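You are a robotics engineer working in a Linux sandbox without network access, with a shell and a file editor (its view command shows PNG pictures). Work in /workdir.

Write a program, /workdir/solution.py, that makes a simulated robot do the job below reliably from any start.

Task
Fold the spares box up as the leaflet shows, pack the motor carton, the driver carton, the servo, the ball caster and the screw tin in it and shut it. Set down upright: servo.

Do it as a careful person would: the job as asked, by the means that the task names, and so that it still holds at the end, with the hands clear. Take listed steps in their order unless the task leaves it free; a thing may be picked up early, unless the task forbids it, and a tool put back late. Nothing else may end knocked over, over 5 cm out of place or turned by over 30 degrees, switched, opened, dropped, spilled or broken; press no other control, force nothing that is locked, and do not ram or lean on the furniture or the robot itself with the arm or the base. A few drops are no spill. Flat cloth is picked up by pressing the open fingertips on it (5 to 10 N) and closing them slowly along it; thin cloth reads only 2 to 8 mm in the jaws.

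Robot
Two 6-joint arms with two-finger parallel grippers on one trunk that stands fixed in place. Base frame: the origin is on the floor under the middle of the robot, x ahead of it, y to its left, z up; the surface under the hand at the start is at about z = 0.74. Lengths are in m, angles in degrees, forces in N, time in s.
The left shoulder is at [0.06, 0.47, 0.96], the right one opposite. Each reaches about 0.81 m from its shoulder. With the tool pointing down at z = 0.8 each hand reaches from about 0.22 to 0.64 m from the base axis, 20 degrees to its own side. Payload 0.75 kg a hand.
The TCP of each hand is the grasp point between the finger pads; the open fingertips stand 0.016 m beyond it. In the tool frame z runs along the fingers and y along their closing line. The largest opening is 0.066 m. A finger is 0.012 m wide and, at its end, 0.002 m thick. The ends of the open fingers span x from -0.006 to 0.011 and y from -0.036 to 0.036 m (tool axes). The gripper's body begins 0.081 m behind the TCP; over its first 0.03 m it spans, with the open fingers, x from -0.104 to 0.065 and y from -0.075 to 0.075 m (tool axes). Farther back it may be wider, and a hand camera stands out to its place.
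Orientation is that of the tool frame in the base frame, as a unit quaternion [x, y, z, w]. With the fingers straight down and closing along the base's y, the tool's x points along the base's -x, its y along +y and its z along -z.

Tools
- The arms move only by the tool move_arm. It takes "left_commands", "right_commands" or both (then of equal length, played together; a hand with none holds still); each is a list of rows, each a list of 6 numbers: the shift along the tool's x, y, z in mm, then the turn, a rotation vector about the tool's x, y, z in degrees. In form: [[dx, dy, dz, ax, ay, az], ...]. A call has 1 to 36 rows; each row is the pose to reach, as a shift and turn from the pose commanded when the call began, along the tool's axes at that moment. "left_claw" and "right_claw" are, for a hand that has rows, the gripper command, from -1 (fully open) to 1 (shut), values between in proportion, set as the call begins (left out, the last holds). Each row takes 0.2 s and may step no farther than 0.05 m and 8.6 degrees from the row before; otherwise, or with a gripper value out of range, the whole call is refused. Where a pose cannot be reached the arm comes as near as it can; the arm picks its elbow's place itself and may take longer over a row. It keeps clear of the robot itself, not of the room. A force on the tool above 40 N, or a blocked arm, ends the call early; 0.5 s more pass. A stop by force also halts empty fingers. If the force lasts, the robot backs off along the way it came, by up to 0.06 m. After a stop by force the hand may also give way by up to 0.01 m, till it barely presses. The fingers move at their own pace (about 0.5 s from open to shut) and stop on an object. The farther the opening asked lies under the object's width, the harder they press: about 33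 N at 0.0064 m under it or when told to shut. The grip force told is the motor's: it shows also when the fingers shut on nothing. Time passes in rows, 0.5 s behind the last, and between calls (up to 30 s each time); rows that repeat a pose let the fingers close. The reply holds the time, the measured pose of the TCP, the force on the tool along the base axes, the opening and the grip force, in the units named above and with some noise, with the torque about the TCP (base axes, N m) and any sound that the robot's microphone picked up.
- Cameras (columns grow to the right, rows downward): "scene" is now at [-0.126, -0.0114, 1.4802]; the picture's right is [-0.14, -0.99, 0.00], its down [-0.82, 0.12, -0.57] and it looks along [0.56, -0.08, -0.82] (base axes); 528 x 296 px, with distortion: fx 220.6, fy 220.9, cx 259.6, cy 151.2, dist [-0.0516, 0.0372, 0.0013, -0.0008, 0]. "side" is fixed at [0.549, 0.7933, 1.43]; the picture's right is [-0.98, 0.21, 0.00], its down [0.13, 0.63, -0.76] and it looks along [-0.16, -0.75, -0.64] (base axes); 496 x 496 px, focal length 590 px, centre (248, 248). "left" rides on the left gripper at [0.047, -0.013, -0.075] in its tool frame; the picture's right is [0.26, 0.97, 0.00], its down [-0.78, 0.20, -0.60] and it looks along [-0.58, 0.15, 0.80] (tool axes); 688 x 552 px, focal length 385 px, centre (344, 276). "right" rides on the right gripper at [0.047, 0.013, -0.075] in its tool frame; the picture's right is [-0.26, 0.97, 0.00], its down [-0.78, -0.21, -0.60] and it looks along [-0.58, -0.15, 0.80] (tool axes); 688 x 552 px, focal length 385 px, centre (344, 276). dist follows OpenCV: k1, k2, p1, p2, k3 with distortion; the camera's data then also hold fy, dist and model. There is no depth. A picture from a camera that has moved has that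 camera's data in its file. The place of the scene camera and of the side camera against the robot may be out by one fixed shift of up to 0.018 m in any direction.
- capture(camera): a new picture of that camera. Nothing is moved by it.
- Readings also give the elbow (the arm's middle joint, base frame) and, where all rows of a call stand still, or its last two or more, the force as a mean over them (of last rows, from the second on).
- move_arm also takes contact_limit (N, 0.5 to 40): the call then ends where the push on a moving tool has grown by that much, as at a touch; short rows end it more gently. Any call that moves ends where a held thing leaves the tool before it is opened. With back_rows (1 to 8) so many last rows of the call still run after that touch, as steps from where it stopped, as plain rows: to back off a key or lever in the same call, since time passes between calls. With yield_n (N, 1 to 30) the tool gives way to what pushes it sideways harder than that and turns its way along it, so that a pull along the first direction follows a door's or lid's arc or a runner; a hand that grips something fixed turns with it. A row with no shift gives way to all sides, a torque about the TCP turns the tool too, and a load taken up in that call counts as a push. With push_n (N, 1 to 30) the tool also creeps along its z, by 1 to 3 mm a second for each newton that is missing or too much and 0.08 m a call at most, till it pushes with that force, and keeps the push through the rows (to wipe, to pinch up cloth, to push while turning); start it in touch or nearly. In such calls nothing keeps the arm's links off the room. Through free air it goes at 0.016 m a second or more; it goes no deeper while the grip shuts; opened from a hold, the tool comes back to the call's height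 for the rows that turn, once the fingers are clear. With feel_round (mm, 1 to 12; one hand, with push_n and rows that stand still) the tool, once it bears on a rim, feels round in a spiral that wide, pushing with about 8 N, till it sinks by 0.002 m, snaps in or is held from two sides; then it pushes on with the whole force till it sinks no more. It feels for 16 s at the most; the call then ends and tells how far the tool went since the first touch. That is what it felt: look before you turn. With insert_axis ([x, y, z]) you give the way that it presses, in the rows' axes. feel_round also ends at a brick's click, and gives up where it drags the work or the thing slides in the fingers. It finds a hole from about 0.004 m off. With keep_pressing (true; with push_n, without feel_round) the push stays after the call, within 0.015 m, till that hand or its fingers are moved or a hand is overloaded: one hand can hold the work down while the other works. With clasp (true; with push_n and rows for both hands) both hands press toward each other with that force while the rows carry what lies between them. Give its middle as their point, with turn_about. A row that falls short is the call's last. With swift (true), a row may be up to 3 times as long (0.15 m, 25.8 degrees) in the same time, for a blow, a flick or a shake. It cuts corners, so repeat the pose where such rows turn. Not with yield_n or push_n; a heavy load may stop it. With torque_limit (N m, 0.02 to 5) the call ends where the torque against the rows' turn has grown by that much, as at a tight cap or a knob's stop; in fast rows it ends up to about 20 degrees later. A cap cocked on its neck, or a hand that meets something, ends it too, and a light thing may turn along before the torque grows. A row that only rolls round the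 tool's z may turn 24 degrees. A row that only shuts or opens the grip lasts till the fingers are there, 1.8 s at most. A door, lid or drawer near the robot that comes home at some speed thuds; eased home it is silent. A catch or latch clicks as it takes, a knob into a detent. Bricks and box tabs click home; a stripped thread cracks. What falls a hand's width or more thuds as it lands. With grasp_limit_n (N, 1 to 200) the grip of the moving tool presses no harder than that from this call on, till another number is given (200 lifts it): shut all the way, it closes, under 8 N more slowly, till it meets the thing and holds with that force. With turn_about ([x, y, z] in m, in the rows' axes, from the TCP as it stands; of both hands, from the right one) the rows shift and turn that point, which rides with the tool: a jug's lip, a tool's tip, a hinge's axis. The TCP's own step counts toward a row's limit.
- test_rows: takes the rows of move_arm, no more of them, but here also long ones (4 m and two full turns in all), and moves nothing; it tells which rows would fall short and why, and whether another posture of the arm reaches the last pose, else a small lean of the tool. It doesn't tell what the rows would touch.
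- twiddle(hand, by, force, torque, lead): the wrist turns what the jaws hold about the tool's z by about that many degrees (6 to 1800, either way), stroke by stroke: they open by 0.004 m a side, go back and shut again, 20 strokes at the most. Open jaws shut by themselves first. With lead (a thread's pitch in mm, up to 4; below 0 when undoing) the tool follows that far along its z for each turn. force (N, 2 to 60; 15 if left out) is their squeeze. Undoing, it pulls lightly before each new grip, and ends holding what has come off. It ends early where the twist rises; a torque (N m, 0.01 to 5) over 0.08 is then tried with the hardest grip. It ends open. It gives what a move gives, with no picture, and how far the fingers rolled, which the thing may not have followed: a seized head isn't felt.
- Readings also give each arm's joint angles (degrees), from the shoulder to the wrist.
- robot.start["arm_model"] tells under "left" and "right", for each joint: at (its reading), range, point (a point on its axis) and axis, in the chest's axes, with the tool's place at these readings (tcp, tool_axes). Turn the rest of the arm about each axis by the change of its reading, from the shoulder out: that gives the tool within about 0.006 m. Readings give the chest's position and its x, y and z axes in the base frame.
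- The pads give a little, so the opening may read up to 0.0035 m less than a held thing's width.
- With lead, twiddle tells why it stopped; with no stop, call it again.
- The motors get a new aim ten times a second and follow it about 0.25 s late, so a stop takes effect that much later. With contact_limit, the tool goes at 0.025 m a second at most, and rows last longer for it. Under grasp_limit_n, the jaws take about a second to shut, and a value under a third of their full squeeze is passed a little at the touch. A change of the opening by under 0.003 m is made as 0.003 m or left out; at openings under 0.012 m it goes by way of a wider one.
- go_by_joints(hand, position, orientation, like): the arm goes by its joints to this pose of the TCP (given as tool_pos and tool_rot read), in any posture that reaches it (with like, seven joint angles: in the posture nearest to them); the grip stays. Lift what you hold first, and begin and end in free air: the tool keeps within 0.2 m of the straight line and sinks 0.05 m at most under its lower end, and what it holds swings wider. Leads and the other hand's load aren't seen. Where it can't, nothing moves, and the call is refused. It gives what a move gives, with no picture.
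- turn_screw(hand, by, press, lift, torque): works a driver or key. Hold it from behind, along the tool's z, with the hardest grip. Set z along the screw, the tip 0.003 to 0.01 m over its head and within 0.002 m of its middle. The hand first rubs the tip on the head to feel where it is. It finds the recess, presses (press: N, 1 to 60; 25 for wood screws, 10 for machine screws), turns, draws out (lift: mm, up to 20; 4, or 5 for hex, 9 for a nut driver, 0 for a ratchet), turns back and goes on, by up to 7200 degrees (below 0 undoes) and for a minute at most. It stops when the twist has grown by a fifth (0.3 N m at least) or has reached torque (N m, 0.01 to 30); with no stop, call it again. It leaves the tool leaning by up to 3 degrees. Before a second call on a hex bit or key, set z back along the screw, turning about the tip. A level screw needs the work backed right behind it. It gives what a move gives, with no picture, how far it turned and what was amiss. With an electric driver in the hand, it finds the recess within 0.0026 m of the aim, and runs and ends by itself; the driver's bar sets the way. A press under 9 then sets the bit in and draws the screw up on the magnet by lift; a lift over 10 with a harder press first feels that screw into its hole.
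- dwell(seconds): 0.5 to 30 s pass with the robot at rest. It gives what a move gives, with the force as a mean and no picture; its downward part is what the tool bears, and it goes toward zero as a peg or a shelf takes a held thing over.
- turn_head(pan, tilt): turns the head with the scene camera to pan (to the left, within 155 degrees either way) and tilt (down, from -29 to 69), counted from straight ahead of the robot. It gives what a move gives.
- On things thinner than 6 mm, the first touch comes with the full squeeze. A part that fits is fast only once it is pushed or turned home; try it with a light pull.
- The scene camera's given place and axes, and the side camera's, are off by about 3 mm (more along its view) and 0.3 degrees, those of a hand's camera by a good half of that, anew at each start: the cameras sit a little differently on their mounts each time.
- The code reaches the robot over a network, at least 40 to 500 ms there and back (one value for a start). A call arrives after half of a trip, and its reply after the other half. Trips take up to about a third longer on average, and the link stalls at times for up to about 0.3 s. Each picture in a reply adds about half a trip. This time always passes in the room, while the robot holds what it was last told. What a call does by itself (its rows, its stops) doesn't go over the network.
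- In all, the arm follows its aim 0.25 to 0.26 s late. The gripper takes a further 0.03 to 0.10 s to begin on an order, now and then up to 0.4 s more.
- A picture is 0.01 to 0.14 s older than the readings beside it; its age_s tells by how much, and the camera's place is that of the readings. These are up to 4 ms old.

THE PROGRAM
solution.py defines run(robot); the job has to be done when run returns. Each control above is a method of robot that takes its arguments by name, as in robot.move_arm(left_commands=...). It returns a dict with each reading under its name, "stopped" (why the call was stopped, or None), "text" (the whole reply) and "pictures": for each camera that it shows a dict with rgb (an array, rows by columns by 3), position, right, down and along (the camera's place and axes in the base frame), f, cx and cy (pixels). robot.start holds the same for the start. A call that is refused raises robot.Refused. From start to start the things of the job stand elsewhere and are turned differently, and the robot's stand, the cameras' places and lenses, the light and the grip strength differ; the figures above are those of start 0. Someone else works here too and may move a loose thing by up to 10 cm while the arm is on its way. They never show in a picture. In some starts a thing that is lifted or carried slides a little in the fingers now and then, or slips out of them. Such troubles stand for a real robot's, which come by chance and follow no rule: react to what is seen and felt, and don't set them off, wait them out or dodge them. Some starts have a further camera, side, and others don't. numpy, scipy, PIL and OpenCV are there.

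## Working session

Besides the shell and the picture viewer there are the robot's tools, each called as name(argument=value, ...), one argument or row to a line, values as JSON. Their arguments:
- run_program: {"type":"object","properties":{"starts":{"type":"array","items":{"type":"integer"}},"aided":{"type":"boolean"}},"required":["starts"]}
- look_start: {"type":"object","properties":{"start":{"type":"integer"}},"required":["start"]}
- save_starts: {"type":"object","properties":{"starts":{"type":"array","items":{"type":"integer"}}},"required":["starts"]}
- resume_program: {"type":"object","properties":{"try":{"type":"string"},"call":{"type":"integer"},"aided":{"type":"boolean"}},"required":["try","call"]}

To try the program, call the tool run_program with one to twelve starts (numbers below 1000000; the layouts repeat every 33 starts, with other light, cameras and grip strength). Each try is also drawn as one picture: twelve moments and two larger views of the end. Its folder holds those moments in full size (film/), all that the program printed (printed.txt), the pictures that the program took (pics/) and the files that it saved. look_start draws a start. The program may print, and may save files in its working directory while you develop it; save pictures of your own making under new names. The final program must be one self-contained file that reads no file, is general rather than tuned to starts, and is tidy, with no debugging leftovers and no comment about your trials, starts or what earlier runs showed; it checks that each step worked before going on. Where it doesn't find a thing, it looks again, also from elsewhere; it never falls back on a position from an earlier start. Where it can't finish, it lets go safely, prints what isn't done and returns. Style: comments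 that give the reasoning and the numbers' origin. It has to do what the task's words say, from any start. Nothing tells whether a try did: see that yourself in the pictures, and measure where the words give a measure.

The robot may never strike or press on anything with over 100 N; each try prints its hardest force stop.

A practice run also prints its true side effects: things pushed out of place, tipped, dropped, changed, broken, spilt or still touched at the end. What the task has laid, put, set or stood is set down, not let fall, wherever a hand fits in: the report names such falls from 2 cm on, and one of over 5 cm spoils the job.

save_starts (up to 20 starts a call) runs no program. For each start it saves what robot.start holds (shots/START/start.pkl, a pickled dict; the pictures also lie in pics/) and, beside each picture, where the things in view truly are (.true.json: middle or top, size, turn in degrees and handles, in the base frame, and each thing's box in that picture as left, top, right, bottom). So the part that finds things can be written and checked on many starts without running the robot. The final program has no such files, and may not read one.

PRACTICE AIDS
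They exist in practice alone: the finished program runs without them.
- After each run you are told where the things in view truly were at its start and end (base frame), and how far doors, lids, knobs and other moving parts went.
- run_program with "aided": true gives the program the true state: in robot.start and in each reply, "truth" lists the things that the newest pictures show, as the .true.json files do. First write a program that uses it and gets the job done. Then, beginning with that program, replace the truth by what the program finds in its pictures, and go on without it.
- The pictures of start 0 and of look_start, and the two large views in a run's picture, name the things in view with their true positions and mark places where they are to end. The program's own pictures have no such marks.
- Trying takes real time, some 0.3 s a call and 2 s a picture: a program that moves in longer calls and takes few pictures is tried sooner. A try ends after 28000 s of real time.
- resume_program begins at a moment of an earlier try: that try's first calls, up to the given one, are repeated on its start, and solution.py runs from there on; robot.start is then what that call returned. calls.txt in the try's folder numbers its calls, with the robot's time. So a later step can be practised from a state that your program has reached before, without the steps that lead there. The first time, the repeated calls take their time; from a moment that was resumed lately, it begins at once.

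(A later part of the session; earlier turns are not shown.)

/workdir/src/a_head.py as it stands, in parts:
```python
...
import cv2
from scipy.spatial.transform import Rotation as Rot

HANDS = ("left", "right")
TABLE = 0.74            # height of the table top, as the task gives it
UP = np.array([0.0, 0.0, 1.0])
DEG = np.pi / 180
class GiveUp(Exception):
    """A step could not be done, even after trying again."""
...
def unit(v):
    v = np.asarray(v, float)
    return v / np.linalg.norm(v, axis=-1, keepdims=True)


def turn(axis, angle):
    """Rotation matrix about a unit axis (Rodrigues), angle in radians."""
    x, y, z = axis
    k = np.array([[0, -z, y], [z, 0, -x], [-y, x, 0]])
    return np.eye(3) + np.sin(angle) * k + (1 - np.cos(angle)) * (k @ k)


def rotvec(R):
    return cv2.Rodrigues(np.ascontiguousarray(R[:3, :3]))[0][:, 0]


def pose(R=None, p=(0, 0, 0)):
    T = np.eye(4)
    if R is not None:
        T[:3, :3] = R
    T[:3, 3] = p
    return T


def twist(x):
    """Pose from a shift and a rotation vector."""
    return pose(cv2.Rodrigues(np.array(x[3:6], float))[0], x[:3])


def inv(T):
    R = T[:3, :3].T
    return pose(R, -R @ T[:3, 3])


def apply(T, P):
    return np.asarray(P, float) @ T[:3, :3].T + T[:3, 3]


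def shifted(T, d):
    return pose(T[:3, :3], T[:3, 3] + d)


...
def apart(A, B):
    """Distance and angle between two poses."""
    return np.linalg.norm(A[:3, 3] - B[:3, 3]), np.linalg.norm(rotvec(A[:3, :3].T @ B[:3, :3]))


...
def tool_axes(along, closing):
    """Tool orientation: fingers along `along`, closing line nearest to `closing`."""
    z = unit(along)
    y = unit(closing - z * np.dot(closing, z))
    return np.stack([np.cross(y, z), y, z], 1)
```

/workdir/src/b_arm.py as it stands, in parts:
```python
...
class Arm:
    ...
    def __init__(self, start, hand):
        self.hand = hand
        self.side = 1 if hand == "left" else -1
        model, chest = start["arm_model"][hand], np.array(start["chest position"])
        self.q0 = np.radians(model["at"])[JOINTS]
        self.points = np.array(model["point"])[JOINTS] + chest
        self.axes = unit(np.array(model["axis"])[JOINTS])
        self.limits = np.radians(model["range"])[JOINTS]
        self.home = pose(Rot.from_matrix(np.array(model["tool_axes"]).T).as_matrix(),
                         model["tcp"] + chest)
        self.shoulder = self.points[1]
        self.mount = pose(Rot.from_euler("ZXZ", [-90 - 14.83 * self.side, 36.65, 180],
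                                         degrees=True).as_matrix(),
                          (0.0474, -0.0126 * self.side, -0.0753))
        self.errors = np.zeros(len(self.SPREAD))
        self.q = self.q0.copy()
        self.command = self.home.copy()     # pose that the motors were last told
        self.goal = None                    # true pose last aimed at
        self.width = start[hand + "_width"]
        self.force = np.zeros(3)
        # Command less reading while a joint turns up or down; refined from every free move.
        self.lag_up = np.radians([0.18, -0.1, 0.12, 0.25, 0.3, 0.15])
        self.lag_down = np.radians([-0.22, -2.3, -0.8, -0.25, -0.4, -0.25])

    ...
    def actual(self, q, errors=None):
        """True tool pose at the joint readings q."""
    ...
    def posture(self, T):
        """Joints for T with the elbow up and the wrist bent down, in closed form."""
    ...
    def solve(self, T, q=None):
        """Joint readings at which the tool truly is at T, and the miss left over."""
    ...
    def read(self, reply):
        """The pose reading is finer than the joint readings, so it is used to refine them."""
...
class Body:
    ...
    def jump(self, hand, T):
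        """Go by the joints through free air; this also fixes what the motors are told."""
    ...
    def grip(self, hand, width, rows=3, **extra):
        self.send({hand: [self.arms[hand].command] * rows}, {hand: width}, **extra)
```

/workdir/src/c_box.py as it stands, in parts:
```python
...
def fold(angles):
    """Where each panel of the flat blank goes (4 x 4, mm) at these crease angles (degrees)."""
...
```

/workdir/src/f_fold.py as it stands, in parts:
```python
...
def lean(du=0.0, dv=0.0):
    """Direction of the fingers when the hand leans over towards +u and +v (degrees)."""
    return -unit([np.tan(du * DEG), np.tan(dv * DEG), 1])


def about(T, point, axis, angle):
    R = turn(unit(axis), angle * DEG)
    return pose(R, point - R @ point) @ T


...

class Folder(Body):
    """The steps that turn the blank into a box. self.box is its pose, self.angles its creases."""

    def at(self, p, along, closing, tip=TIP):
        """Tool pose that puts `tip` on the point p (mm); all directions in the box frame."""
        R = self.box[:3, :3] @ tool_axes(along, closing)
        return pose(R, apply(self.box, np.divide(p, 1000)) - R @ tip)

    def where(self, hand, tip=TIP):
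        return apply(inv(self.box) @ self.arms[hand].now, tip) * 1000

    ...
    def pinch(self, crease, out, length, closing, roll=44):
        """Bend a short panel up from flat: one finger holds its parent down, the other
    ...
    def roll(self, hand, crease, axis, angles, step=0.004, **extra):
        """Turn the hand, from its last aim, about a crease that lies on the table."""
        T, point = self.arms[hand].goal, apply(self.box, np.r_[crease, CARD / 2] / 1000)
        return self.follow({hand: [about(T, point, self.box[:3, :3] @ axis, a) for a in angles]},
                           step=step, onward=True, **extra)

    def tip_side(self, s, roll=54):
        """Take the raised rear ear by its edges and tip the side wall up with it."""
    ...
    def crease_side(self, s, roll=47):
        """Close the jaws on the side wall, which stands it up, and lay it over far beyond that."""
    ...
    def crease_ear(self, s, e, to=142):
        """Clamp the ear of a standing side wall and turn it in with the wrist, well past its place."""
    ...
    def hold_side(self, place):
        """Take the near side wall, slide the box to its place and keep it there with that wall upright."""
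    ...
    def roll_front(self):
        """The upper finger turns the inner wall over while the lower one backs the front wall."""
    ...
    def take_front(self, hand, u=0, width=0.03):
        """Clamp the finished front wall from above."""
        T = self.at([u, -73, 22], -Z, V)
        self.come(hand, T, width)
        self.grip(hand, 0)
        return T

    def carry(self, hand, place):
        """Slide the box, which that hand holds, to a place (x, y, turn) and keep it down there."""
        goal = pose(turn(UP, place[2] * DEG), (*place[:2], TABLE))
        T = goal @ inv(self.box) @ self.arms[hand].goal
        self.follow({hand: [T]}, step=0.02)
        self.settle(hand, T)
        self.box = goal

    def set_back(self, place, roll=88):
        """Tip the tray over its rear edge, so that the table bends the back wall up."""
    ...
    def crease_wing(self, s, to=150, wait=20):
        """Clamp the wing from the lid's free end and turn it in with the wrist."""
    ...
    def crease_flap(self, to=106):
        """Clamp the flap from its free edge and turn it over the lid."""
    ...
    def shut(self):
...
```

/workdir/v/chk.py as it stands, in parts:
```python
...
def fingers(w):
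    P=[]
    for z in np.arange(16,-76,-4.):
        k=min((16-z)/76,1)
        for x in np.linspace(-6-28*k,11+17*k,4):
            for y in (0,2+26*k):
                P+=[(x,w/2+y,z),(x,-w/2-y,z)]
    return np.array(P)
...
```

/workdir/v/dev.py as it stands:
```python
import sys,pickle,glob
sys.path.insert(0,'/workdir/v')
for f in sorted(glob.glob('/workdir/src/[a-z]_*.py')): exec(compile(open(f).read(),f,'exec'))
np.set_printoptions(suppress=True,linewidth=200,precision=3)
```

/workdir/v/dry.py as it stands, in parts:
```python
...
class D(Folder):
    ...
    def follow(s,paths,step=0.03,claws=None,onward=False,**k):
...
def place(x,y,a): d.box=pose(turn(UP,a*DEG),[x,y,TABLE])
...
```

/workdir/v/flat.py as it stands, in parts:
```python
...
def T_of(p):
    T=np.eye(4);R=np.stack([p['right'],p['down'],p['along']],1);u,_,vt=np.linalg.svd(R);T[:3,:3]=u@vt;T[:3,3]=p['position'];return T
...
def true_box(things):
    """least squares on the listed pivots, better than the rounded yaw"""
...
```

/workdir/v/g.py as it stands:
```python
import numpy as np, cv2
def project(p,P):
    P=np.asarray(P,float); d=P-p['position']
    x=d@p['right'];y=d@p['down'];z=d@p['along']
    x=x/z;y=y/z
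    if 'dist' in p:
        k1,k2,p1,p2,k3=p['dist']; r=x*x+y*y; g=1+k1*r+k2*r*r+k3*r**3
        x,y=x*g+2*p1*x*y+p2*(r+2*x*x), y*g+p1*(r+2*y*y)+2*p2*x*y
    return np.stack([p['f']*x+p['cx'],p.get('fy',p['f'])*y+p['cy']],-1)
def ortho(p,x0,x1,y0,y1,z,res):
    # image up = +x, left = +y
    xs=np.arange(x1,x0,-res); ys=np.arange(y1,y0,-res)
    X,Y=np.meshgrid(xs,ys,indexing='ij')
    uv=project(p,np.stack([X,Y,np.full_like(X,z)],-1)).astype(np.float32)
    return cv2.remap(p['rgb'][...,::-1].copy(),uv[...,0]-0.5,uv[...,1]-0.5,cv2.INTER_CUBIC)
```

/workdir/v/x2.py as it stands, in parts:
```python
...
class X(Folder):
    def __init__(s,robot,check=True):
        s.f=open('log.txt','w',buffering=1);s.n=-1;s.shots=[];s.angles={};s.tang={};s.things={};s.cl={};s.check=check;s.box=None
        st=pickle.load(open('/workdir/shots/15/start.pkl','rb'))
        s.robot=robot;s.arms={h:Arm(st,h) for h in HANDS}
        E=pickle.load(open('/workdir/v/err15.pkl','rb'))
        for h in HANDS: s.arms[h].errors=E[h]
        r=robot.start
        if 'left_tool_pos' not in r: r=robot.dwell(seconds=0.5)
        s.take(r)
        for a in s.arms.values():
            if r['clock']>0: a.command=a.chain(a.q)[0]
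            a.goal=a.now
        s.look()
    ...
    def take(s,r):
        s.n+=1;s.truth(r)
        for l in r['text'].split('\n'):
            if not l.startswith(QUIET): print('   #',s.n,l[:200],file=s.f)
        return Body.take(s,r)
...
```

```bash
cd /workdir
cat > src/d_see.py <<'E'


# ---------------------------------------------------------------- seeing the card

class View:
    """One picture and the true pose of its camera. Colours are in units of the table's."""

    def __init__(self, picture, camera, spread=(0.001, 0.15 * DEG)):
        self.camera = camera
        self.spread = np.repeat(spread, 3)      # how far that pose may be out
        self.focal = np.array([picture["f"], picture.get("fy", picture["f"])])
        self.centre = np.array([picture["cx"], picture["cy"]]) - 0.5
        self.dist = picture.get("dist", [0] * 5)
        rgb = cv2.GaussianBlur(picture["rgb"].astype(np.float32), (0, 0), 0.7) + 5
        # Whatever the light, log(red / blue) is 0.45 to 0.75 on the table and 0.45 less on card.
        tint = np.log(rgb[..., 0] / rgb[..., 2])
        wood = (abs(tint - 0.6) < 0.25) & (rgb[..., 1] > 55)
        self.rgb = rgb / (np.median(rgb[wood], 0) if wood.any() else np.float32([125, 95, 70]))
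        self.shape = tint.shape

    def project(self, P, camera=None):
        Q = apply(inv(self.camera if camera is None else camera), P)
        x, y = np.moveaxis(np.clip(Q[..., :2] / np.maximum(Q[..., 2:], 0.01), -8, 8), -1, 0)
        k1, k2, p1, p2, k3 = self.dist
        r = np.minimum(x * x + y * y, 2.5)      # the polynomial only holds inside the picture
        g = 1 + r * (k1 + r * (k2 + r * k3))
        return np.stack([x * g + 2 * p1 * x * y + p2 * (r + 2 * x * x),
                         y * g + 2 * p2 * x * y + p1 * (r + 2 * y * y)], -1) * self.focal + self.centre

    def colours(self, pixels):
        """Colours at these pixels; black outside the picture."""
        return cv2.remap(self.rgb, pixels.astype(np.float32), None, cv2.INTER_LINEAR,
                         borderValue=(0.01,) * 3)

    def cover(self, polygons, camera=None):
        mask = np.zeros(self.shape, np.uint8)
        for P in polygons:
            cv2.fillPoly(mask, [np.round(self.project(P, camera) * 8).astype(np.int32)], 1, shift=3)
        return mask


def is_wood(c):
    return (abs(np.log(c[..., 2] / c[..., 0])) < 0.17) & (c[..., 1] > 0.4)


def is_card(c):
    return (abs(np.log(c[..., 2] / c[..., 0]) - 0.47) < 0.22) & (c[..., 1] > 0.85)


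def faces(box, angles):
    """Both faces of every panel as polygons in the base frame."""
    frames = fold(angles)
    return [apply(box, apply(frames[name], [(u, v, z) for u, v in PANELS[name][3]]) / 1000)
            for name in PANELS for z in (0, CARD)]


def edge_points(step=4):
    """Points along every panel's outline: its panel, place, way along and way out."""
    rows = []
    for k, (_, _, _, outline) in enumerate(PANELS.values()):
        A = np.array(outline, float)
        B = np.roll(A, -1, 0)
        sense = np.sign(np.sum(A[:, 0] * B[:, 1] - A[:, 1] * B[:, 0]))
        for a, b in zip(A, B):
            length = np.linalg.norm(b - a)
            if length > 6:
                t = (b - a) / length
                rows += [[k, *(a + t * s), 0, *t, 0, sense * t[1], -sense * t[0], 0]
                         for s in np.linspace(2.5, length - 2.5, max(2, int(length / step)))]
    rows = np.array(rows)
    return rows[:, 0].astype(int), rows[:, 1:4], rows[:, 4:7], rows[:, 7:]


EDGES = edge_points()


def placed(box, angles, panel, P):
    """Points of the flat blank (mm), each on the panel of that number, in the base frame."""
    F = np.array(list(fold(angles).values()))[panel]
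    return apply(box, (np.einsum("nij,nj->ni", F[:, :3, :3], P) + F[:, :3, 3]) / 1000)


def skyline(view, box, angles):
    """The edge points that stand against the background: panel, point, pixel and normal."""
    panel, P, along, out = EDGES
    low, high, ahead, beyond = (view.project(placed(box, angles, panel, P + d))
                                for d in (0, CARD * Z, along, out))
    t = ahead - low
    normal = t[:, ::-1] * (1, -1) / (np.linalg.norm(t, axis=1, keepdims=True) + 1e-9)
    normal *= np.sign(np.sum(normal * (beyond - low), 1, keepdims=True))
    # Where the cut edge faces the camera it is half in shade, so its middle is what shows.
    upper = np.sum(normal * (high - low), 1, keepdims=True) > 0
    height = np.where(upper, 0.87, 0.3)
    pixel = low + height * (high - low)
    mask = view.cover(faces(box, angles))
    keep = np.all((pixel > 6) & (pixel < np.array(view.shape[::-1]) - 7), 1)
    for d in (2.5, 5):
        col, row = np.round(np.where(keep[:, None], pixel + d * normal, 0)).astype(int).T
        keep &= mask[row, col] == 0
    return panel[keep], (P + height * CARD * Z)[keep], pixel[keep], normal[keep]


def find_edges(view, pixel, normal, reach):
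    """How far along each normal (pixels) card gives way to table; NaN where it does not."""
    s = np.arange(-np.ceil(reach.max()) - 3, np.ceil(reach.max()) + 3.1, 0.5)
    c = view.colours(pixel[:, None] + normal[:, None] * s[:, None])
    # Blue less red is zero on the table, in shadow too, and mixes linearly across an edge.
    pale = c[..., 2] - c[..., 0]
    drop = (pale[:, 4:-8] - pale[:, 8:-4]) * (is_card(c[:, :-12]) & is_wood(c[:, 12:]))
    s = s[6:-6]
    best = np.argmax(drop * (abs(s) <= reach[:, None]) / (1 + (s / reach[:, None]) ** 2), 1)
    near = np.clip(best[:, None] + np.arange(-3, 4), 0, len(s) - 1)
    rows = np.arange(len(best))[:, None]
    slope = np.maximum(pale[:, 4:-8] - pale[:, 8:-4], 0)[rows, near] ** 2
    offset = np.sum(slope * s[near], 1) / (slope.sum(1) + 1e-9)
    return np.where((drop[rows[:, 0], best] > 0.08) & (abs(s[best]) <= reach), offset, np.nan)


def fit(views, box, angles, spread, loose):
    """Move the box, its `loose` creases and the cameras till the outline lies on the card's edges.

    `spread` (m, radians) and `loose` (degrees for each crease) say how far these may be out.
    Returns the box, the angles, the share of the seen edges that fit, and the covariance.
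    """
    names, cameras = list(loose), [v.camera for v in views]
    scale = np.concatenate([[spread[0], spread[0], spread[1]], list(loose.values()),
                            *(v.spread for v in views)])

    def unpack(x):
        y = x * scale
        bent = {**angles, **{n: angles[n] + d for n, d in zip(names, y[3:])}}
        return (box @ twist([y[0], y[1], 0, 0, 0, y[2]]), bent,
                [c @ twist(t) for c, t in zip(cameras, y[3 + len(names):].reshape(-1, 6))])

    x, n = np.zeros(len(scale)), len(scale)
    for doubt in (2.5, 1.5, 0.9, 0.5, 0.25, 0.12, 0.06, 0.03, 0):
        B, A, C = unpack(x)
        nudged = [unpack(x + 0.01 * e) for e in np.eye(n)]
        rows, misses, widths = [np.zeros((0, n))], [[]], [[]]
        for k, view in enumerate(views):
            view.camera = C[k]
            panel, P, pixel, normal = skyline(view, B, A)
            if len(P):
                J = np.stack([np.sum((view.project(placed(b, a, panel, P), c[k]) - pixel) * normal, 1)
                              for b, a, c in nudged], 1) / 0.01
                reach = np.clip(doubt * np.linalg.norm(J, axis=1), 3, 50)
                miss = find_edges(view, pixel, normal, reach)
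                seen = np.isfinite(miss)
                rows.append(J[seen]), misses.append(miss[seen]), widths.append(reach[seen] / 4)
        J, miss, width = np.vstack(rows), np.concatenate(misses), np.concatenate(widths)
        step = np.zeros(n)
        for _ in range(4):
            # Cauchy weights; neighbouring points err alike, so each counts as if 2 pixels sure.
            w = 1 / (1 + ((miss - J @ step) / width) ** 2) / np.maximum(2, width) ** 2
            H = J.T @ (J * w[:, None]) + np.eye(n)
            step = np.linalg.solve(H, J.T @ (w * miss) - x)
        x += step
    B, A, C = unpack(x)
    for view, camera in zip(views, C):
        view.camera = camera
    return B, A, int(np.sum(abs(miss - J @ step) < 1.2)), np.linalg.inv(H) * np.outer(scale, scale)


CELL = 0.004            # the table as a grid: rows run along x, columns along y
GRID = np.stack(np.meshgrid(np.arange(0.05, 0.85, CELL), np.arange(-0.55, 0.75, CELL), [TABLE],
                            indexing="ij"), -1)[:, :, 0]


def cells(P):
    return (np.asarray(P)[..., 1::-1] - GRID[0, 0, 1::-1]) / CELL


def cast(P, eye):
    """Where the rays from the eye through these points meet the table."""
    return eye + (P - eye) * (eye[2] - TABLE) / np.maximum(eye[2] - P[..., 2:], 0.02)


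def grid_cover(polygons):
    mask = np.zeros(GRID.shape[:2], np.uint8)
    for P in polygons:
        cv2.fillPoly(mask, [np.round(cells(P) * 8).astype(np.int32)], 1, shift=3)
    return mask


def search(view, box, angles, reach, turns):
    """Slide the box's shape over the table to where it is card within and table round about."""
    c = view.colours(view.project(GRID))
    wood, card = np.float32(is_wood(c)), np.float32(is_card(c))
    n, found = int(reach / CELL), []
    wood, card = (np.pad(a, n) for a in (wood, card))
    for a in turns:
        B = box @ pose(turn(UP, a * DEG))
        shape = grid_cover([cast(P, view.camera[:3, 3]) for P in faces(B, angles)])
        ring = cv2.dilate(shape, np.ones((7, 7))) - shape
        band = shape - cv2.erode(shape, np.ones((7, 7)))
        score = (cv2.matchTemplate(wood, np.float32(ring) - shape, cv2.TM_CCORR)
                 + cv2.matchTemplate(card, np.float32(band) - 0.7 * np.float32(ring), cv2.TM_CCORR))
        i, j = np.unravel_index(score.argmax(), score.shape)
        found.append((score.max() / (ring.sum() + band.sum()), shifted(B, np.r_[i - n, j - n, 0] * CELL)))
    return max(found, key=lambda f: f[0])
E
cat > v/t_find.py <<'E'
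from dev import *
import json,time
from flat import true_box,T_of
FLAT={n:0 for n in CREASES}
def err(B,T): d=inv(T)@B;return np.r_[d[:2,3]*1000,rotvec(d)[2]/DEG].round(1)
for s in range(33):
    st=pickle.load(open(f'shots/{s}/start.pkl','rb'));th={}
    for f in glob.glob(f'shots/{s}/pics/*.true.json'):
        for t in json.load(open(f))['things']: th[t['name']]=t
    B=true_box(list(th.values()));p=st['pictures']['scene'];v=View(p,T_of(p),(1e-4,1e-4));t=time.time()
    sc,b=search(v,pose(None,(0.42,0.12,TABLE)),FLAT,0.3,range(-45,46,3));t1=time.time()
    b2,_,n,cov=fit([v],b,FLAT,(0.006,2*DEG),{})
    print(s,'%.2f'%sc,err(b,B),err(b2,B),n,'%.1f %.1f'%(t1-t,time.time()-t1))
E
python3 v/t_find.py
```

```text
0 0.82 [12.5  3.7 -0.4] [12.5  5.3 -0.2] 320 0.4 0.1
1 0.79 [11.2 -2.2 -1. ] [11.5 -2.2  0.1] 317 0.3 0.1
2 0.83 [-6.8  9.9 -1. ] [-6.9  9.6 -0.3] 330 0.4 0.1
3 0.74 [-8.6 -5.   1.7] [-8.6 -3.6  0.4] 288 0.3 0.1
4 0.80 [-6.7  2.3  0.5] [-6.4  3.8  0.1] 291 0.3 0.1
5 0.81 [-1.9  2.5 -1.3] [-1.1  4.2 -0.2] 335 0.3 0.1
6 0.75 [-6.9 -7.6 -1. ] [-4.8 -9.6 -0.2] 334 0.4 0.1
7 0.80 [ -1.7 -19.8   0.7] [ -3.2 -17.6  -0.1] 333 0.4 0.1
8 0.82 [4.7 3.9 0. ] [7.3 3.1 0. ] 311 0.3 0.1
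9 0.88 [7.4 4.5 0.6] [8.  4.5 0.4] 335 0.3 0.1
10 0.83 [ 5.5 -5.  -0.2] [ 5.9 -7.2  0. ] 315 0.3 0.1
11 0.72 [ 0.1 10.7 -0.9] [-1.6 10.1 -0.3] 268 0.3 0.1
12 0.86 [ 2.3 12.   0. ] [ 1.8 13.2  0.3] 316 0.3 0.1
13 0.84 [12.4  5.6 -0.3] [11.9  4.6  0.1] 316 0.3 0.1
14 0.76 [ 7.2 -5.6  0.6] [ 8.5 -6.1  0.3] 331 0.3 0.1
15 0.82 [-1.7  4.   1.4] [-3.   3.7 -0.1] 338 0.4 0.1
16 0.83 [-0.7  7.4  1.1] [-0.4  5.8  0.2] 335 0.3 0.1
17 0.82 [6.9 3.9 0.7] [7.3 5.8 0.2] 311 0.4 0.2
18 0.78 [-14.9   5.2   0.3] [-15.5   6.7   0.1] 298 0.3 0.1
19 0.83 [ 9.3 -6.4  1.4] [ 9.7 -5.6  0.3] 336 0.4 0.1
20 0.76 [-4.4  7.8  0. ] [-1.   9.1 -0.1] 296 0.4 0.1
21 0.78 [12.2  8.4 -1.3] [12.7  8.1 -0.4] 291 0.3 0.1
22 0.86 [  4.  -17.5   0.3] [  3.6 -15.6   0.3] 334 0.4 0.1
23 0.81 [0.5 0.7 0. ] [-0.1 -1.4 -0.1] 298 0.4 0.2
24 0.73 [10.3  0.2 -1.5] [9.5 1.4 0.1] 284 0.3 0.1
25 0.77 [-19.1  -3.6  -0.2] [-16.4  -4.4   0.4] 304 0.4 0.1
26 0.86 [-18.4 -14.3  -0.3] [-17.1 -13.    0.2] 336 0.3 0.1
27 0.80 [-0.2 -4.2  0. ] [-1.5 -3.5 -0.4] 302 0.3 0.1
28 0.74 [ 7.  -7.6  1.5] [ 4.4 -9.   0.3] 324 0.3 0.1
29 0.83 [-6.  -0.5 -0.3] [-4.8 -1.8 -0. ] 315 0.3 0.1
30 0.76 [ 7.  -9.7  0.2] [  5.  -10.6   0. ] 319 0.4 0.1
31 0.77 [ 4.3 12.3 -1.1] [ 5.7  9.3 -0.3] 293 0.4 0.1
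32 0.87 [12.8 -8.   0.6] [10.5 -9.1 -0. ] 334 0.3 0.1
```

```bash
cd /workdir && ls src v && cat > v/t_hand.py <<'E'
from dev import *
import json,time
from flat import true_box,T_of
FLAT={n:0 for n in CREASES}
for s in range(33):
    st=pickle.load(open(f'shots/{s}/start.pkl','rb'));th={}
    for f in glob.glob(f'shots/{s}/pics/*.true.json'):
        for t in json.load(open(f))['things']: th[t['name']]=t
    B=true_box(list(th.values()));p=st['pictures']['left'];a=Arm(st,'left');a.read(st);C=a.camera(a.q);v=View(p,C,(0.012,3*DEG));t=time.time()
    sc,b=search(v,B,FLAT,0.08,range(-10,11,2));v.camera=B@inv(b)@C
    b2,_,n,cov=fit([v],B,FLAT,(1e-6,1e-6),{})
    d=inv(C)@v.camera;tool=inv(a.now)@v.camera@inv(a.mount)
    print(s,'%.2f'%sc,n,len(skyline(v,B,FLAT)[0]),(tool[:3,3]*1000).round(),(rotvec(tool)/DEG).round(1),'sd',(np.sqrt(np.diag(cov))[3:]*([1000]*3+[57]*3)).round(1),'%.1f'%(time.time()-t))
E
python3 v/t_hand.py
```

```text
src:
a_head.py
b_arm.py
c_box.py
d_see.py
f_fold.py

v:
__pycache__
a.png
avg.npy
avg.py
b.png
cal.pkl
cal.py
cal2.py
cal3.py
cal4.py
cal5.py
cal6.py
chk.py
col.py
crop.py
dev.py
dry.py
err15.pkl
exp.py
fing.py
flat.py
g.py
kin.py
last.sh
lay.py
m.py
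show_avg.py
stiff.py
t_find.py
x2.py
0 0.63 248 321 [ 1. 10. -2.] [-0.3  1.3  0.7] sd [2.  2.1 0.5 0.2 0.2 0.1] 0.2
1 0.62 273 358 [10. -1.  1.] [ 2.8  1.4 -1. ] sd [1.9 1.6 0.5 0.2 0.2 0.1] 0.2
2 0.65 261 340 [ 2. -2.  4.] [ 0.5 -0.4 -6.4] sd [1.5 1.2 0.4 0.2 0.2 0.1] 0.2
3 0.38 143 204 [ 4. -1. -0.] [ 1.9  1.2 -1.4] sd [2.  2.3 0.8 0.3 0.2 0.1] 0.2
4 0.51 257 335 [1. 0. 3.] [-0.5 -2.4 -0.7] sd [1.4 1.4 0.4 0.2 0.2 0.1] 0.2
5 0.47 269 345 [-0.  4. -4.] [-1.7 -1.2 -0.1] sd [1.6 1.9 0.5 0.2 0.2 0.1] 0.2
6 0.73 289 352 [2. 7. 2.] [-1.4  1.2  3.1] sd [1.8 1.8 0.5 0.2 0.2 0.1] 0.2
7 0.34 195 264 [-3. -6.  1.] [-1.1 -4.5 -0.6] sd [1.9 2.1 0.9 0.3 0.2 0.1] 0.2
8 0.63 286 357 [ 6. -4.  2.] [ 1.  -1.5  2.1] sd [1.4 1.6 0.4 0.2 0.2 0.1] 0.2
9 0.59 278 347 [ 9. -4.  2.] [ 4.3  0.8 -2.8] sd [1.5 2.  0.5 0.2 0.2 0.1] 0.2
10 0.50 196 250 [ 7. -7.  0.] [ 2.9 -0.5  1.7] sd [1.7 2.  0.6 0.3 0.2 0.1] 0.2
11 0.42 165 193 [0. 1. 2.] [ 0.2  0.5 -0.1] sd [3.1 3.6 2.3 0.6 0.4 0.1] 0.2
12 0.68 279 346 [1. 3. 4.] [-0.5 -0.9  5. ] sd [1.9 1.7 0.6 0.2 0.2 0.1] 0.2
13 0.49 247 320 [0. 4. 2.] [-1.8 -0.7  0.1] sd [1.3 1.6 0.4 0.2 0.1 0.1] 0.2
14 0.42 225 304 [-2.  2. -1.] [-1.8 -1.3 -1.3] sd [1.2 1.3 0.4 0.2 0.1 0.1] 0.2
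15 0.39 165 221 [-5.  7.  1.] [-2.4  0.1  2.5] sd [2.6 2.8 1.7 0.4 0.3 0.1] 0.2
16 0.60 275 337 [ 3.  1. -4.] [ 0.6 -0.4 -0.5] sd [1.5 2.1 0.6 0.3 0.2 0.1] 0.2
17 0.35 205 257 [-4.  6.  1.] [-3.9 -1.8 -0.1] sd [2.2 1.6 0.7 0.2 0.3 0.1] 0.2
18 0.29 143 176 [-8.  5. -4.] [-2.5 -0.7  1.2] sd [2.6 4.6 1.5 0.7 0.3 0.2] 0.2
19 0.65 271 350 [ 2.  5. -1.] [-0.9  0.9 -3.1] sd [1.4 1.3 0.4 0.2 0.1 0.1] 0.2
20 0.40 259 331 [ 1.  2. -1.] [-1.3 -1.8 -0.1] sd [1.8 1.4 0.5 0.2 0.2 0.1] 0.2
21 0.40 164 166 [-2.  3. -2.] [0.1 1.1 0.2] sd [6.1 2.7 3.3 0.5 1.  0.3] 0.2
22 0.51 196 261 [1. 5. 2.] [-0.1  0.6  2.9] sd [1.2 1.4 0.6 0.2 0.1 0.1] 0.2
23 0.53 214 270 [ 3. -3. -2.] [ 2.4 -0.7 -3. ] sd [2.  1.6 0.6 0.2 0.2 0.1] 0.2
24 0.34 161 197 [ 3. -2. -1.] [ 0.7 -3.7  3.9] sd [3.1 2.7 0.9 0.4 0.4 0.1] 0.2
25 0.49 206 271 [ 2. -2. -0.] [ 2.2  1.  -4. ] sd [2.1 1.4 0.5 0.2 0.3 0.1] 0.2
26 0.61 253 321 [ 6. -1.  1.] [ 1.1 -0.5 -2.2] sd [1.5 1.5 0.5 0.2 0.2 0.1] 0.2
27 0.57 276 357 [1. 6. 1.] [-0.2  2.5  2.6] sd [1.5 1.6 0.4 0.2 0.2 0.1] 0.2
28 0.63 253 333 [4. 0. 0.] [ 1.8  1.1 -1.8] sd [1.1 1.2 0.4 0.2 0.1 0.1] 0.2
29 0.50 231 295 [ 5. -4. -1.] [ 0.6 -0.6 -0.7] sd [1.3 1.6 0.5 0.2 0.2 0.1] 0.2
30 0.63 269 351 [-1. -2.  1.] [ 0.2 -0.2  1.7] sd [1.6 1.4 0.5 0.2 0.2 0.1] 0.2
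31 0.33 137 165 [-0. -9.  2.] [ 2.1 -2.1  1.9] sd [4.4 3.9 1.4 0.6 0.6 0.1] 0.2
32 0.42 234 297 [-2.  6.  1.] [-1.6 -2.2  1.5] sd [1.9 1.8 0.5 0.2 0.2 0.1] 0.2
```

```bash
cd /workdir && cat > src/e_watch.py <<'E'


# ---------------------------------------------------------------- knowing where things are

FLAT = dict.fromkeys(CREASES, 0.0)
# Corners of the gripper's slide and of its two cameras (tool frame), from the hand's pictures.
HULL = np.array([(x, y, z) for xs, ys, zs in (((-35, 35), (-78, -39, 0, 39, 78), (-112, -75)),
                                              ((-120, -55), (-22, 22), (-150, -95)),
                                              ((65,), (-28, 28), (-100, -78)))
                 for x in xs for y in ys for z in zs]) / 1000


def stated(picture):
    axes = np.stack([picture[k] for k in ("right", "down", "along")], 1)
    return pose(Rot.from_matrix(axes).as_matrix(), picture["position"])


def on_table(x, y, degrees):
    return pose(turn(UP, degrees * DEG), (x, y, TABLE))


class Watcher(Body):
    """Calibrates the arms on the flat blank, then keeps track of the box and its creases."""

    def __init__(self, robot):
        super().__init__(robot)
        self.head_error = np.zeros(6)
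        self.box, self.angles = on_table(0.42, 0.12, 0), dict(FLAT)

    def view(self, name):
        picture = self.robot.capture(camera=name)["pictures"][name]
        if name == "scene":
            self.head = stated(picture)
            return View(picture, self.head @ twist(self.head_error), (0.0005, 0.02 * DEG))
        return View(picture, self.arms[name].camera(self.arms[name].q))

    def reaches(self, hand, T):
        arm = self.arms[hand]
        q, miss = arm.solve(T, arm.posture(T))
        return miss < 0.001 and q[2] > 12 * DEG and np.all(abs(q - arm.limits.mean(1))
                                                           < np.ptp(arm.limits, axis=1) / 2 - 4 * DEG)

    def viewpoint(self, hand, target, distance, back=0, aside=0, roll=0):
        """Tool pose from which the hand's camera sees the target, clear of the fingers.

        The hand leans `back` towards its shoulder and `aside`, and further back if it must.
        """
        arm = self.arms[hand]
        out = unit((target - arm.shoulder) * (1, 1, 0))
        across = np.cross(UP, out)
        for more in range(back, 70, 8):
            along = np.tan(more * DEG) * out + np.tan(aside * DEG) * across - UP
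            R = tool_axes(along, across) @ turn(Z, roll * DEG)
            T = pose(R, target - R @ (arm.mount[:3, 3] + distance * unit([-0.33, 0.1 * arm.side, 0.93])))
            P = apply(T, np.vstack([HULL, TIP]))
            # Nothing tall stands nearer than the leaflet, whose foot is at 0.54 m or more.
            if (P[:, 2].min() > TABLE + 0.08 and np.all(P[:, 0] < 0.5 + 0.5 * (P[:, 2] - TABLE))
                    and self.reaches(hand, T)):
                return T

    def away(self, hand):
        """Take the arm out of the head camera's view of the work."""
        side = self.arms[hand].side
        self.jump(hand, pose(tool_axes([0.1, 0, -1], V), [0.33, 0.5 * side, 1.02]))

    def find_blank(self):
        for pan, tilt in ((5, 55), (20, 50), (-10, 60)):
            self.take(self.robot.turn_head(pan=pan, tilt=tilt))
            view = self.view("scene")
            score, box = search(view, on_table(0.42, 0.12, 0), FLAT, 0.3, range(-60, 61, 3))
            if score > 0.55:
                self.box = fit([view], box, FLAT, (0.006, 2 * DEG), {})[0]
                return view
        raise GiveUp("the flat blank is not to be seen")

    def sighting(self, name, view):
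        """The camera's pose against the flat blank, and the matrix that weighs its error."""
        view.spread = np.repeat([0.012, 2.5 * DEG], 3)
        _, _, count, cov = fit([view], self.box, FLAT, (1e-6, 1e-6), {})
        if count < 70:
            return []
        weight = np.linalg.inv(np.linalg.cholesky(cov[3:, 3:] / 4 + np.diag(np.repeat([2e-4, 4e-4], 3) ** 2)))
        return [(name, self.head if name == "scene" else self.arms[name].q, inv(self.box) @ view.camera, weight)]

    def adjust(self, sightings, box):
        """The errors of arms and head, and the blank's place, that explain all sightings."""
        spread = np.r_[Arm.SPREAD, Arm.SPREAD, [0.009] * 3, [0.3 * DEG] * 3, 0.03, 0.03, 0.1]

        def unpack(x):
            e = x * spread
            return {"left": e[:20], "right": e[20:40], "scene": e[40:46]}, box @ twist([*e[46:48], 0, 0, 0, e[48]])

        def misses(x):
            errors, B = unpack(x)
            out = [x]
            for name, reading, seen, weight in sightings:
                e = errors[name]
                E = inv(B @ seen) @ (reading @ twist(e) if name == "scene" else self.arms[name].camera(reading, e))
                out.append(weight @ np.r_[E[:3, 3], rotvec(E)])
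            return np.concatenate(out)

        result = least_squares(misses, np.zeros(len(spread)), loss="soft_l1", f_scale=3, max_nfev=12, ftol=1e-3)
        errors, self.box = unpack(result.x)
        self.head_error = errors["scene"]
        for hand in HANDS:
            self.arms[hand].errors = errors[hand]
        return result.fun[len(spread):].reshape(-1, 6)

    def calibrate(self):
        """Show the flat blank to each hand's camera in postures as varied as the work's."""
        for hand in HANDS:
            self.grip(hand, OPEN)
            self.away(hand)
        for _ in range(3):
            first = self.find_blank()
            box, sightings = self.box, self.sighting("scene", first)
            for hand in HANDS:
                arm = self.arms[hand]
                for k, (u, v, distance, *posture) in enumerate((
                        (0, 0, 0.36, 10, 0, 0), (0, -30, 0.25, 0, 25, -50), (-50, 0, 0.24, 20, -15, -110),
                        (40, 40, 0.25, 45, 20, -70), (0, 90, 0.30, 55, 0, 0), (-40, 40, 0.25, 45, -20, 70),
                        (40, 0, 0.24, 20, 20, 110), (0, -30, 0.25, 0, -25, 50), (0, 30, 0.22, -10, 0, 0))):
                    target = apply(self.box, [u / 1000, 0.02 + (0.05 + v / 1000) * arm.side, 0])
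                    T = self.viewpoint(hand, target, distance, *posture)
                    if T is None:
                        continue
                    self.jump(hand, T)
                    view = self.view(hand)
                    reach = 0.08 if k == 0 else 0.024
                    found = search(view, self.box, FLAT, reach, np.linspace(-125, 125, 11) * reach)[1]
                    view.camera = self.box @ inv(found) @ view.camera
                    sightings += self.sighting(hand, view)
                    if k % 2 == 0:
                        misses = self.adjust(sightings, box)
                self.away(hand)
            misses = self.adjust(sightings, box)
            self.report(sightings, misses)
            before = self.box
            self.find_blank()
            names = [s[0] for s, m in zip(sightings, misses) if np.linalg.norm(m) < 8]
            # If someone has shifted the blank meanwhile, the sightings do not belong together.
            if apart(before, self.box)[0] < 0.003 and min(map(names.count, HANDS)) >= 5:
                return
        raise GiveUp("the hands' cameras do not agree about the blank")
E
sed -i 's/^from scipy.spatial.transform/from scipy.optimize import least_squares\nfrom scipy.spatial.transform/' src/a_head.py
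sed -i 's/^class Folder(Body)/class Folder(Watcher)/' src/f_fold.py
cat > v/t_views.py <<'E'
from chk import *
st=pickle.load(open('/workdir/shots/15/start.pkl','rb'))
class R: start=st
w=Watcher(R)
for b in ((.42,.12,0),(.475,-.04,0),(.44,.3,24),(.36,.18,-15),(.47,.14,-6)):
    w.box=on_table(*b);print(b)
    for hand in HANDS:
        arm=w.arms[hand];o=[]
        for k, (u, v, distance, *posture) in enumerate((
                        (0, 0, 0.36, 10, 0, 0), (0, -30, 0.25, 0, 25, -50), (-50, 0, 0.24, 20, -15, -110),
                        (40, 40, 0.25, 45, 20, -70), (0, 90, 0.30, 55, 0, 0), (-40, 40, 0.25, 45, -20, 70),
                        (40, 0, 0.24, 20, 20, 110), (0, -30, 0.25, 0, -25, 50), (0, 30, 0.22, -10, 0, 0))):
            target = apply(w.box, [u / 1000, 0.02 + (0.05 + v / 1000) * arm.side, 0])
            T = w.viewpoint(hand, target, distance, *posture)
            o.append('-' if T is None else str(np.degrees(arm.posture(T))[1:].round().astype(int).tolist()).replace(' ',''))
        print('  ',hand[0],*o)
E
python3 v/t_views.py
```

```text
(0.42, 0.12, 0)
   l [-8,114,-1,64,5] [35,78,-24,77,79] [5,122,28,39,77] [11,140,-100,34,-164] - - [15,110,-33,44,-72] [31,85,24,75,-80] [29,85,0,76,1]
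   r [33,56,0,81,3] [63,27,28,82,-72] [40,67,-19,56,-93] - - [27,110,-85,27,169] [47,56,27,55,86] [56,44,-32,67,82] [56,37,0,81,1]
(0.475, -0.04, 0)
   l [20,78,-1,72,3] [49,55,-30,72,81] [30,83,22,51,89] [26,112,-85,27,170] - - [40,68,-26,58,-87] [44,66,30,67,-83] [51,45,0,86,1]
   r [14,86,-1,70,3] [38,76,32,63,-86] [22,98,-24,44,-86] - - - [38,70,26,58,86] [53,46,-26,83,74] [59,29,0,102,1]
(0.44, 0.3, 24)
   l [-25,130,-1,66,7] [22,102,-24,70,87] [-9,139,31,38,70] [3,155,-95,41,-155] - - [1,130,-37,41,-64] [17,107,24,68,-87] [14,110,0,66,1]
   r [52,32,-1,69,2] - [65,26,-18,55,-96] - - [54,57,-43,35,118] - - -
(0.36, 0.18, -15)
   l [-21,126,-1,65,6] [24,99,-24,71,86] [-7,137,31,38,71] [6,149,-98,37,-158] - - [6,124,-36,42,-66] [19,105,24,69,-86] [19,102,0,69,1]
   r [40,45,0,86,2] [56,45,32,66,-81] [49,49,-18,64,-97] - - [31,103,-78,27,161] [49,52,26,56,87] [52,55,-38,54,91] [47,56,0,63,1]
(0.47, 0.14, -6)
   l [-1,107,-1,65,4] [41,68,-24,81,76] [10,115,27,41,79] [16,131,-98,31,-171] - - [21,100,-31,47,-76] [36,76,24,78,-77] [37,72,0,82,1]
   r [49,27,0,94,2] [64,29,30,72,-76] [51,45,-17,66,-98] - - [33,100,-75,27,157] [63,26,23,68,93] [58,45,-36,58,87] [55,41,0,70,1]
```

```bash
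cd /workdir && cat > v/t_design.py <<'E'
from dry import *
W={'left':[],'right':[]}
def chk(hs):
    for h in hs: W[h].append((d.arms[h].q.copy()))
d.chk=chk;d.press=lambda h,P,*a,**k:(d.follow({h:P}),np.zeros(3))[1];d.cap=lambda *a:0
A=d.angles
place(.388,.17,0)
for s in (NEAR,FAR):
    d.pinch((115*s,73.5),V,52.7,V);A['ear',s,REAR]=20;d.tip_side(s);A['side',s]=40;d.crease_side(s);A['side',s]=81
place(.36,.17,0)
for s in (NEAR,FAR):
    al=lean(20,-42) if s==NEAR else lean(0,-40);d.pin('right',(72,-162) if s==NEAR else (-55,-158),al,np.cross(Z,al))
    for e in (REAR,FRONT): d.crease_ear(s,e);A['ear',s,e]=80
place(.39,.17,0);d.hold_side((.39,.08,0));A['front']=19;d.roll_front();A.update(front=90,rim=80,inner=100)
d.set_back((.38,.06,0));A['back']=37
d.take_front('right');d.carry('right',(.38,.06,-20));d.crease_wing(NEAR);d.carry('right',(.38,.06,6));d.crease_wing(FAR);d.carry('right',(.38,.06,-6));d.crease_flap();d.shut()
for x,y in ((.3,-.2),(.5,-.2),(.6,-.15),(.35,0),(.4,0)):
    for k in range(8):
        a=d.arms['right'];r=unit([x-.06,y+.47,0]);T=pose(tool_axes(.3*r-UP,np.cross(UP,r))@turn(Z,k*.4-1.4),(x,y,.76));W['right'].append(a.posture(T))
for h in W: Q=np.degrees(W[h]);print(h,len(Q),Q.min(0).round(),Q.max(0).round())
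def jac(f):
    T=f(np.zeros(20));J=[]
    for e in np.eye(20):
        E=inv(T)@f(e*Arm.SPREAD*.01);J.append(np.r_[E[:3,3],rotvec(E)]*100)
    return T,np.array(J).T
def boxjac(T):
    J=[]
    for e in ([1,0,0,0,0,0],[0,1,0,0,0,0],[0,0,0,0,0,1]):
        B=on_table(.4,.1,0);E=inv(T)@B@twist(-1e-4*np.array(e))@inv(B)@T;J.append(np.r_[E[:3,3],rotvec(E)]*1e4*.02)
    return np.array(J).T
rng=np.random.default_rng(0)
M={}
for h in W:
    a=d.arms[h];m=0
    for q in W[h][::3]:
        T,J=jac(lambda e:a.actual(q,e)@pose(None,TIP));J=np.c_[J,boxjac(T)];J[3:]*=0.05;m=m+J.T@J/len(W[h][::3])
    M[h]=m
C=[(0,int(rng.choice([-40,0,40])),rng.choice([.22,.28,.34]),int(rng.choice([-10,10,30,45,60])),int(rng.choice([-45,-25,0,25,45])),int(rng.choice([-150,-100,-50,0,50,100,150]))) for _ in range(260)]
BX=((.42,.12,0),(.42,-.04,0),(.44,.3,24),(.36,.18,-15),(.47,.05,-6));I={}
for h in W:
  a=d.arms[h]
  for b in BX:
    d.box=on_table(*b);L=[]
    for u,v,D,bk,asd,ro in C:
        T=d.viewpoint(h,apply(d.box,[0,.02+(.05+v/1000)*a.side,0]),D,bk,asd*a.side,ro*a.side)
        if T is None or (T@a.mount)[:3,:3][2]@unit([0,-.3,1])>-.55: L.append(np.zeros((23,23)));continue
        q=a.posture(T);off=pose(None,D*unit([0,-.3,1]))
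        T,J=jac(lambda e:a.camera(q,e)@off);J=np.c_[J,boxjac(T)]/np.array([4e-4,4e-4,8e-4,3e-3,3e-3,1.5e-3])[:,None]*(.28/D);L.append(J.T@J)
    I[h,b]=np.array(L)
pickle.dump((C,I,M),open('/tmp/design.pkl','wb'))
def cost(S): return np.array([np.sqrt(np.trace(M[h]@np.linalg.inv(np.eye(23)+L[S].sum(0))))*1000 for (h,b),L in I.items()])
S=[]
for k in range(12):
    S.append(min(range(len(C)),key=lambda i:(cost(S+[i])**2).mean()+(i in S)));print(C[S[-1]],cost(S).round(2),sum(L[S[-1]].any() for L in I.values()))
E
python3 v/t_design.py
```

```text
left 333 [ -11.   -4.    2. -126.   16. -150.] [ 68.  66. 143. 105. 115. 148.]
right 125 [  31.   20.   44.   -1.   11. -124.] [ 58.  61. 131.  92.  84.  80.]
(0, 0, np.float64(0.28), 10, 0, 150) [5.83 6.91 8.26 6.41 6.33 6.29 5.68 6.51 6.   5.7 ] 10
(0, -40, np.float64(0.34), -10, 45, -150) [3.   3.41 3.11 2.91 3.15 3.31 2.91 3.51 3.33 3.  ] 10
(0, 40, np.float64(0.34), -10, -45, -50) [1.99 2.22 2.09 1.8  2.16 1.91 2.01 2.42 2.1  2.03] 10
(0, 40, np.float64(0.34), 45, 45, 100) [1.27 1.49 1.4  1.28 1.42 1.45 1.44 2.06 1.66 1.41] 10
(0, 40, np.float64(0.22), -10, 25, -50) [1.05 1.21 1.24 1.09 1.06 1.2  1.06 2.06 1.41 1.11] 9
(0, 40, np.float64(0.28), 45, -25, 150) [0.89 1.01 1.09 0.93 0.91 1.06 0.88 1.89 1.22 0.97] 10
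(0, 40, np.float64(0.22), -10, 45, -150) [0.76 0.88 0.95 0.8  0.79 0.92 0.75 1.89 1.08 0.83] 9
(0, 40, np.float64(0.22), 30, 0, -100) [0.68 0.81 0.85 0.72 0.73 0.88 0.7  1.72 1.04 0.79] 10
(0, -40, np.float64(0.34), 60, -25, -100) [0.65 0.78 0.85 0.72 0.7  0.82 0.67 1.57 0.96 0.75] 8
(0, 0, np.float64(0.22), -10, -25, 100) [0.6  0.72 0.76 0.64 0.65 0.76 0.6  1.57 0.88 0.7 ] 9
(0, -40, np.float64(0.28), 60, 25, -150) [0.57 0.69 0.71 0.6  0.63 0.73 0.58 1.5  0.85 0.67] 10
(0, 40, np.float64(0.28), 45, -45, -50) [0.55 0.64 0.68 0.57 0.6  0.68 0.56 1.5  0.78 0.64] 9
```

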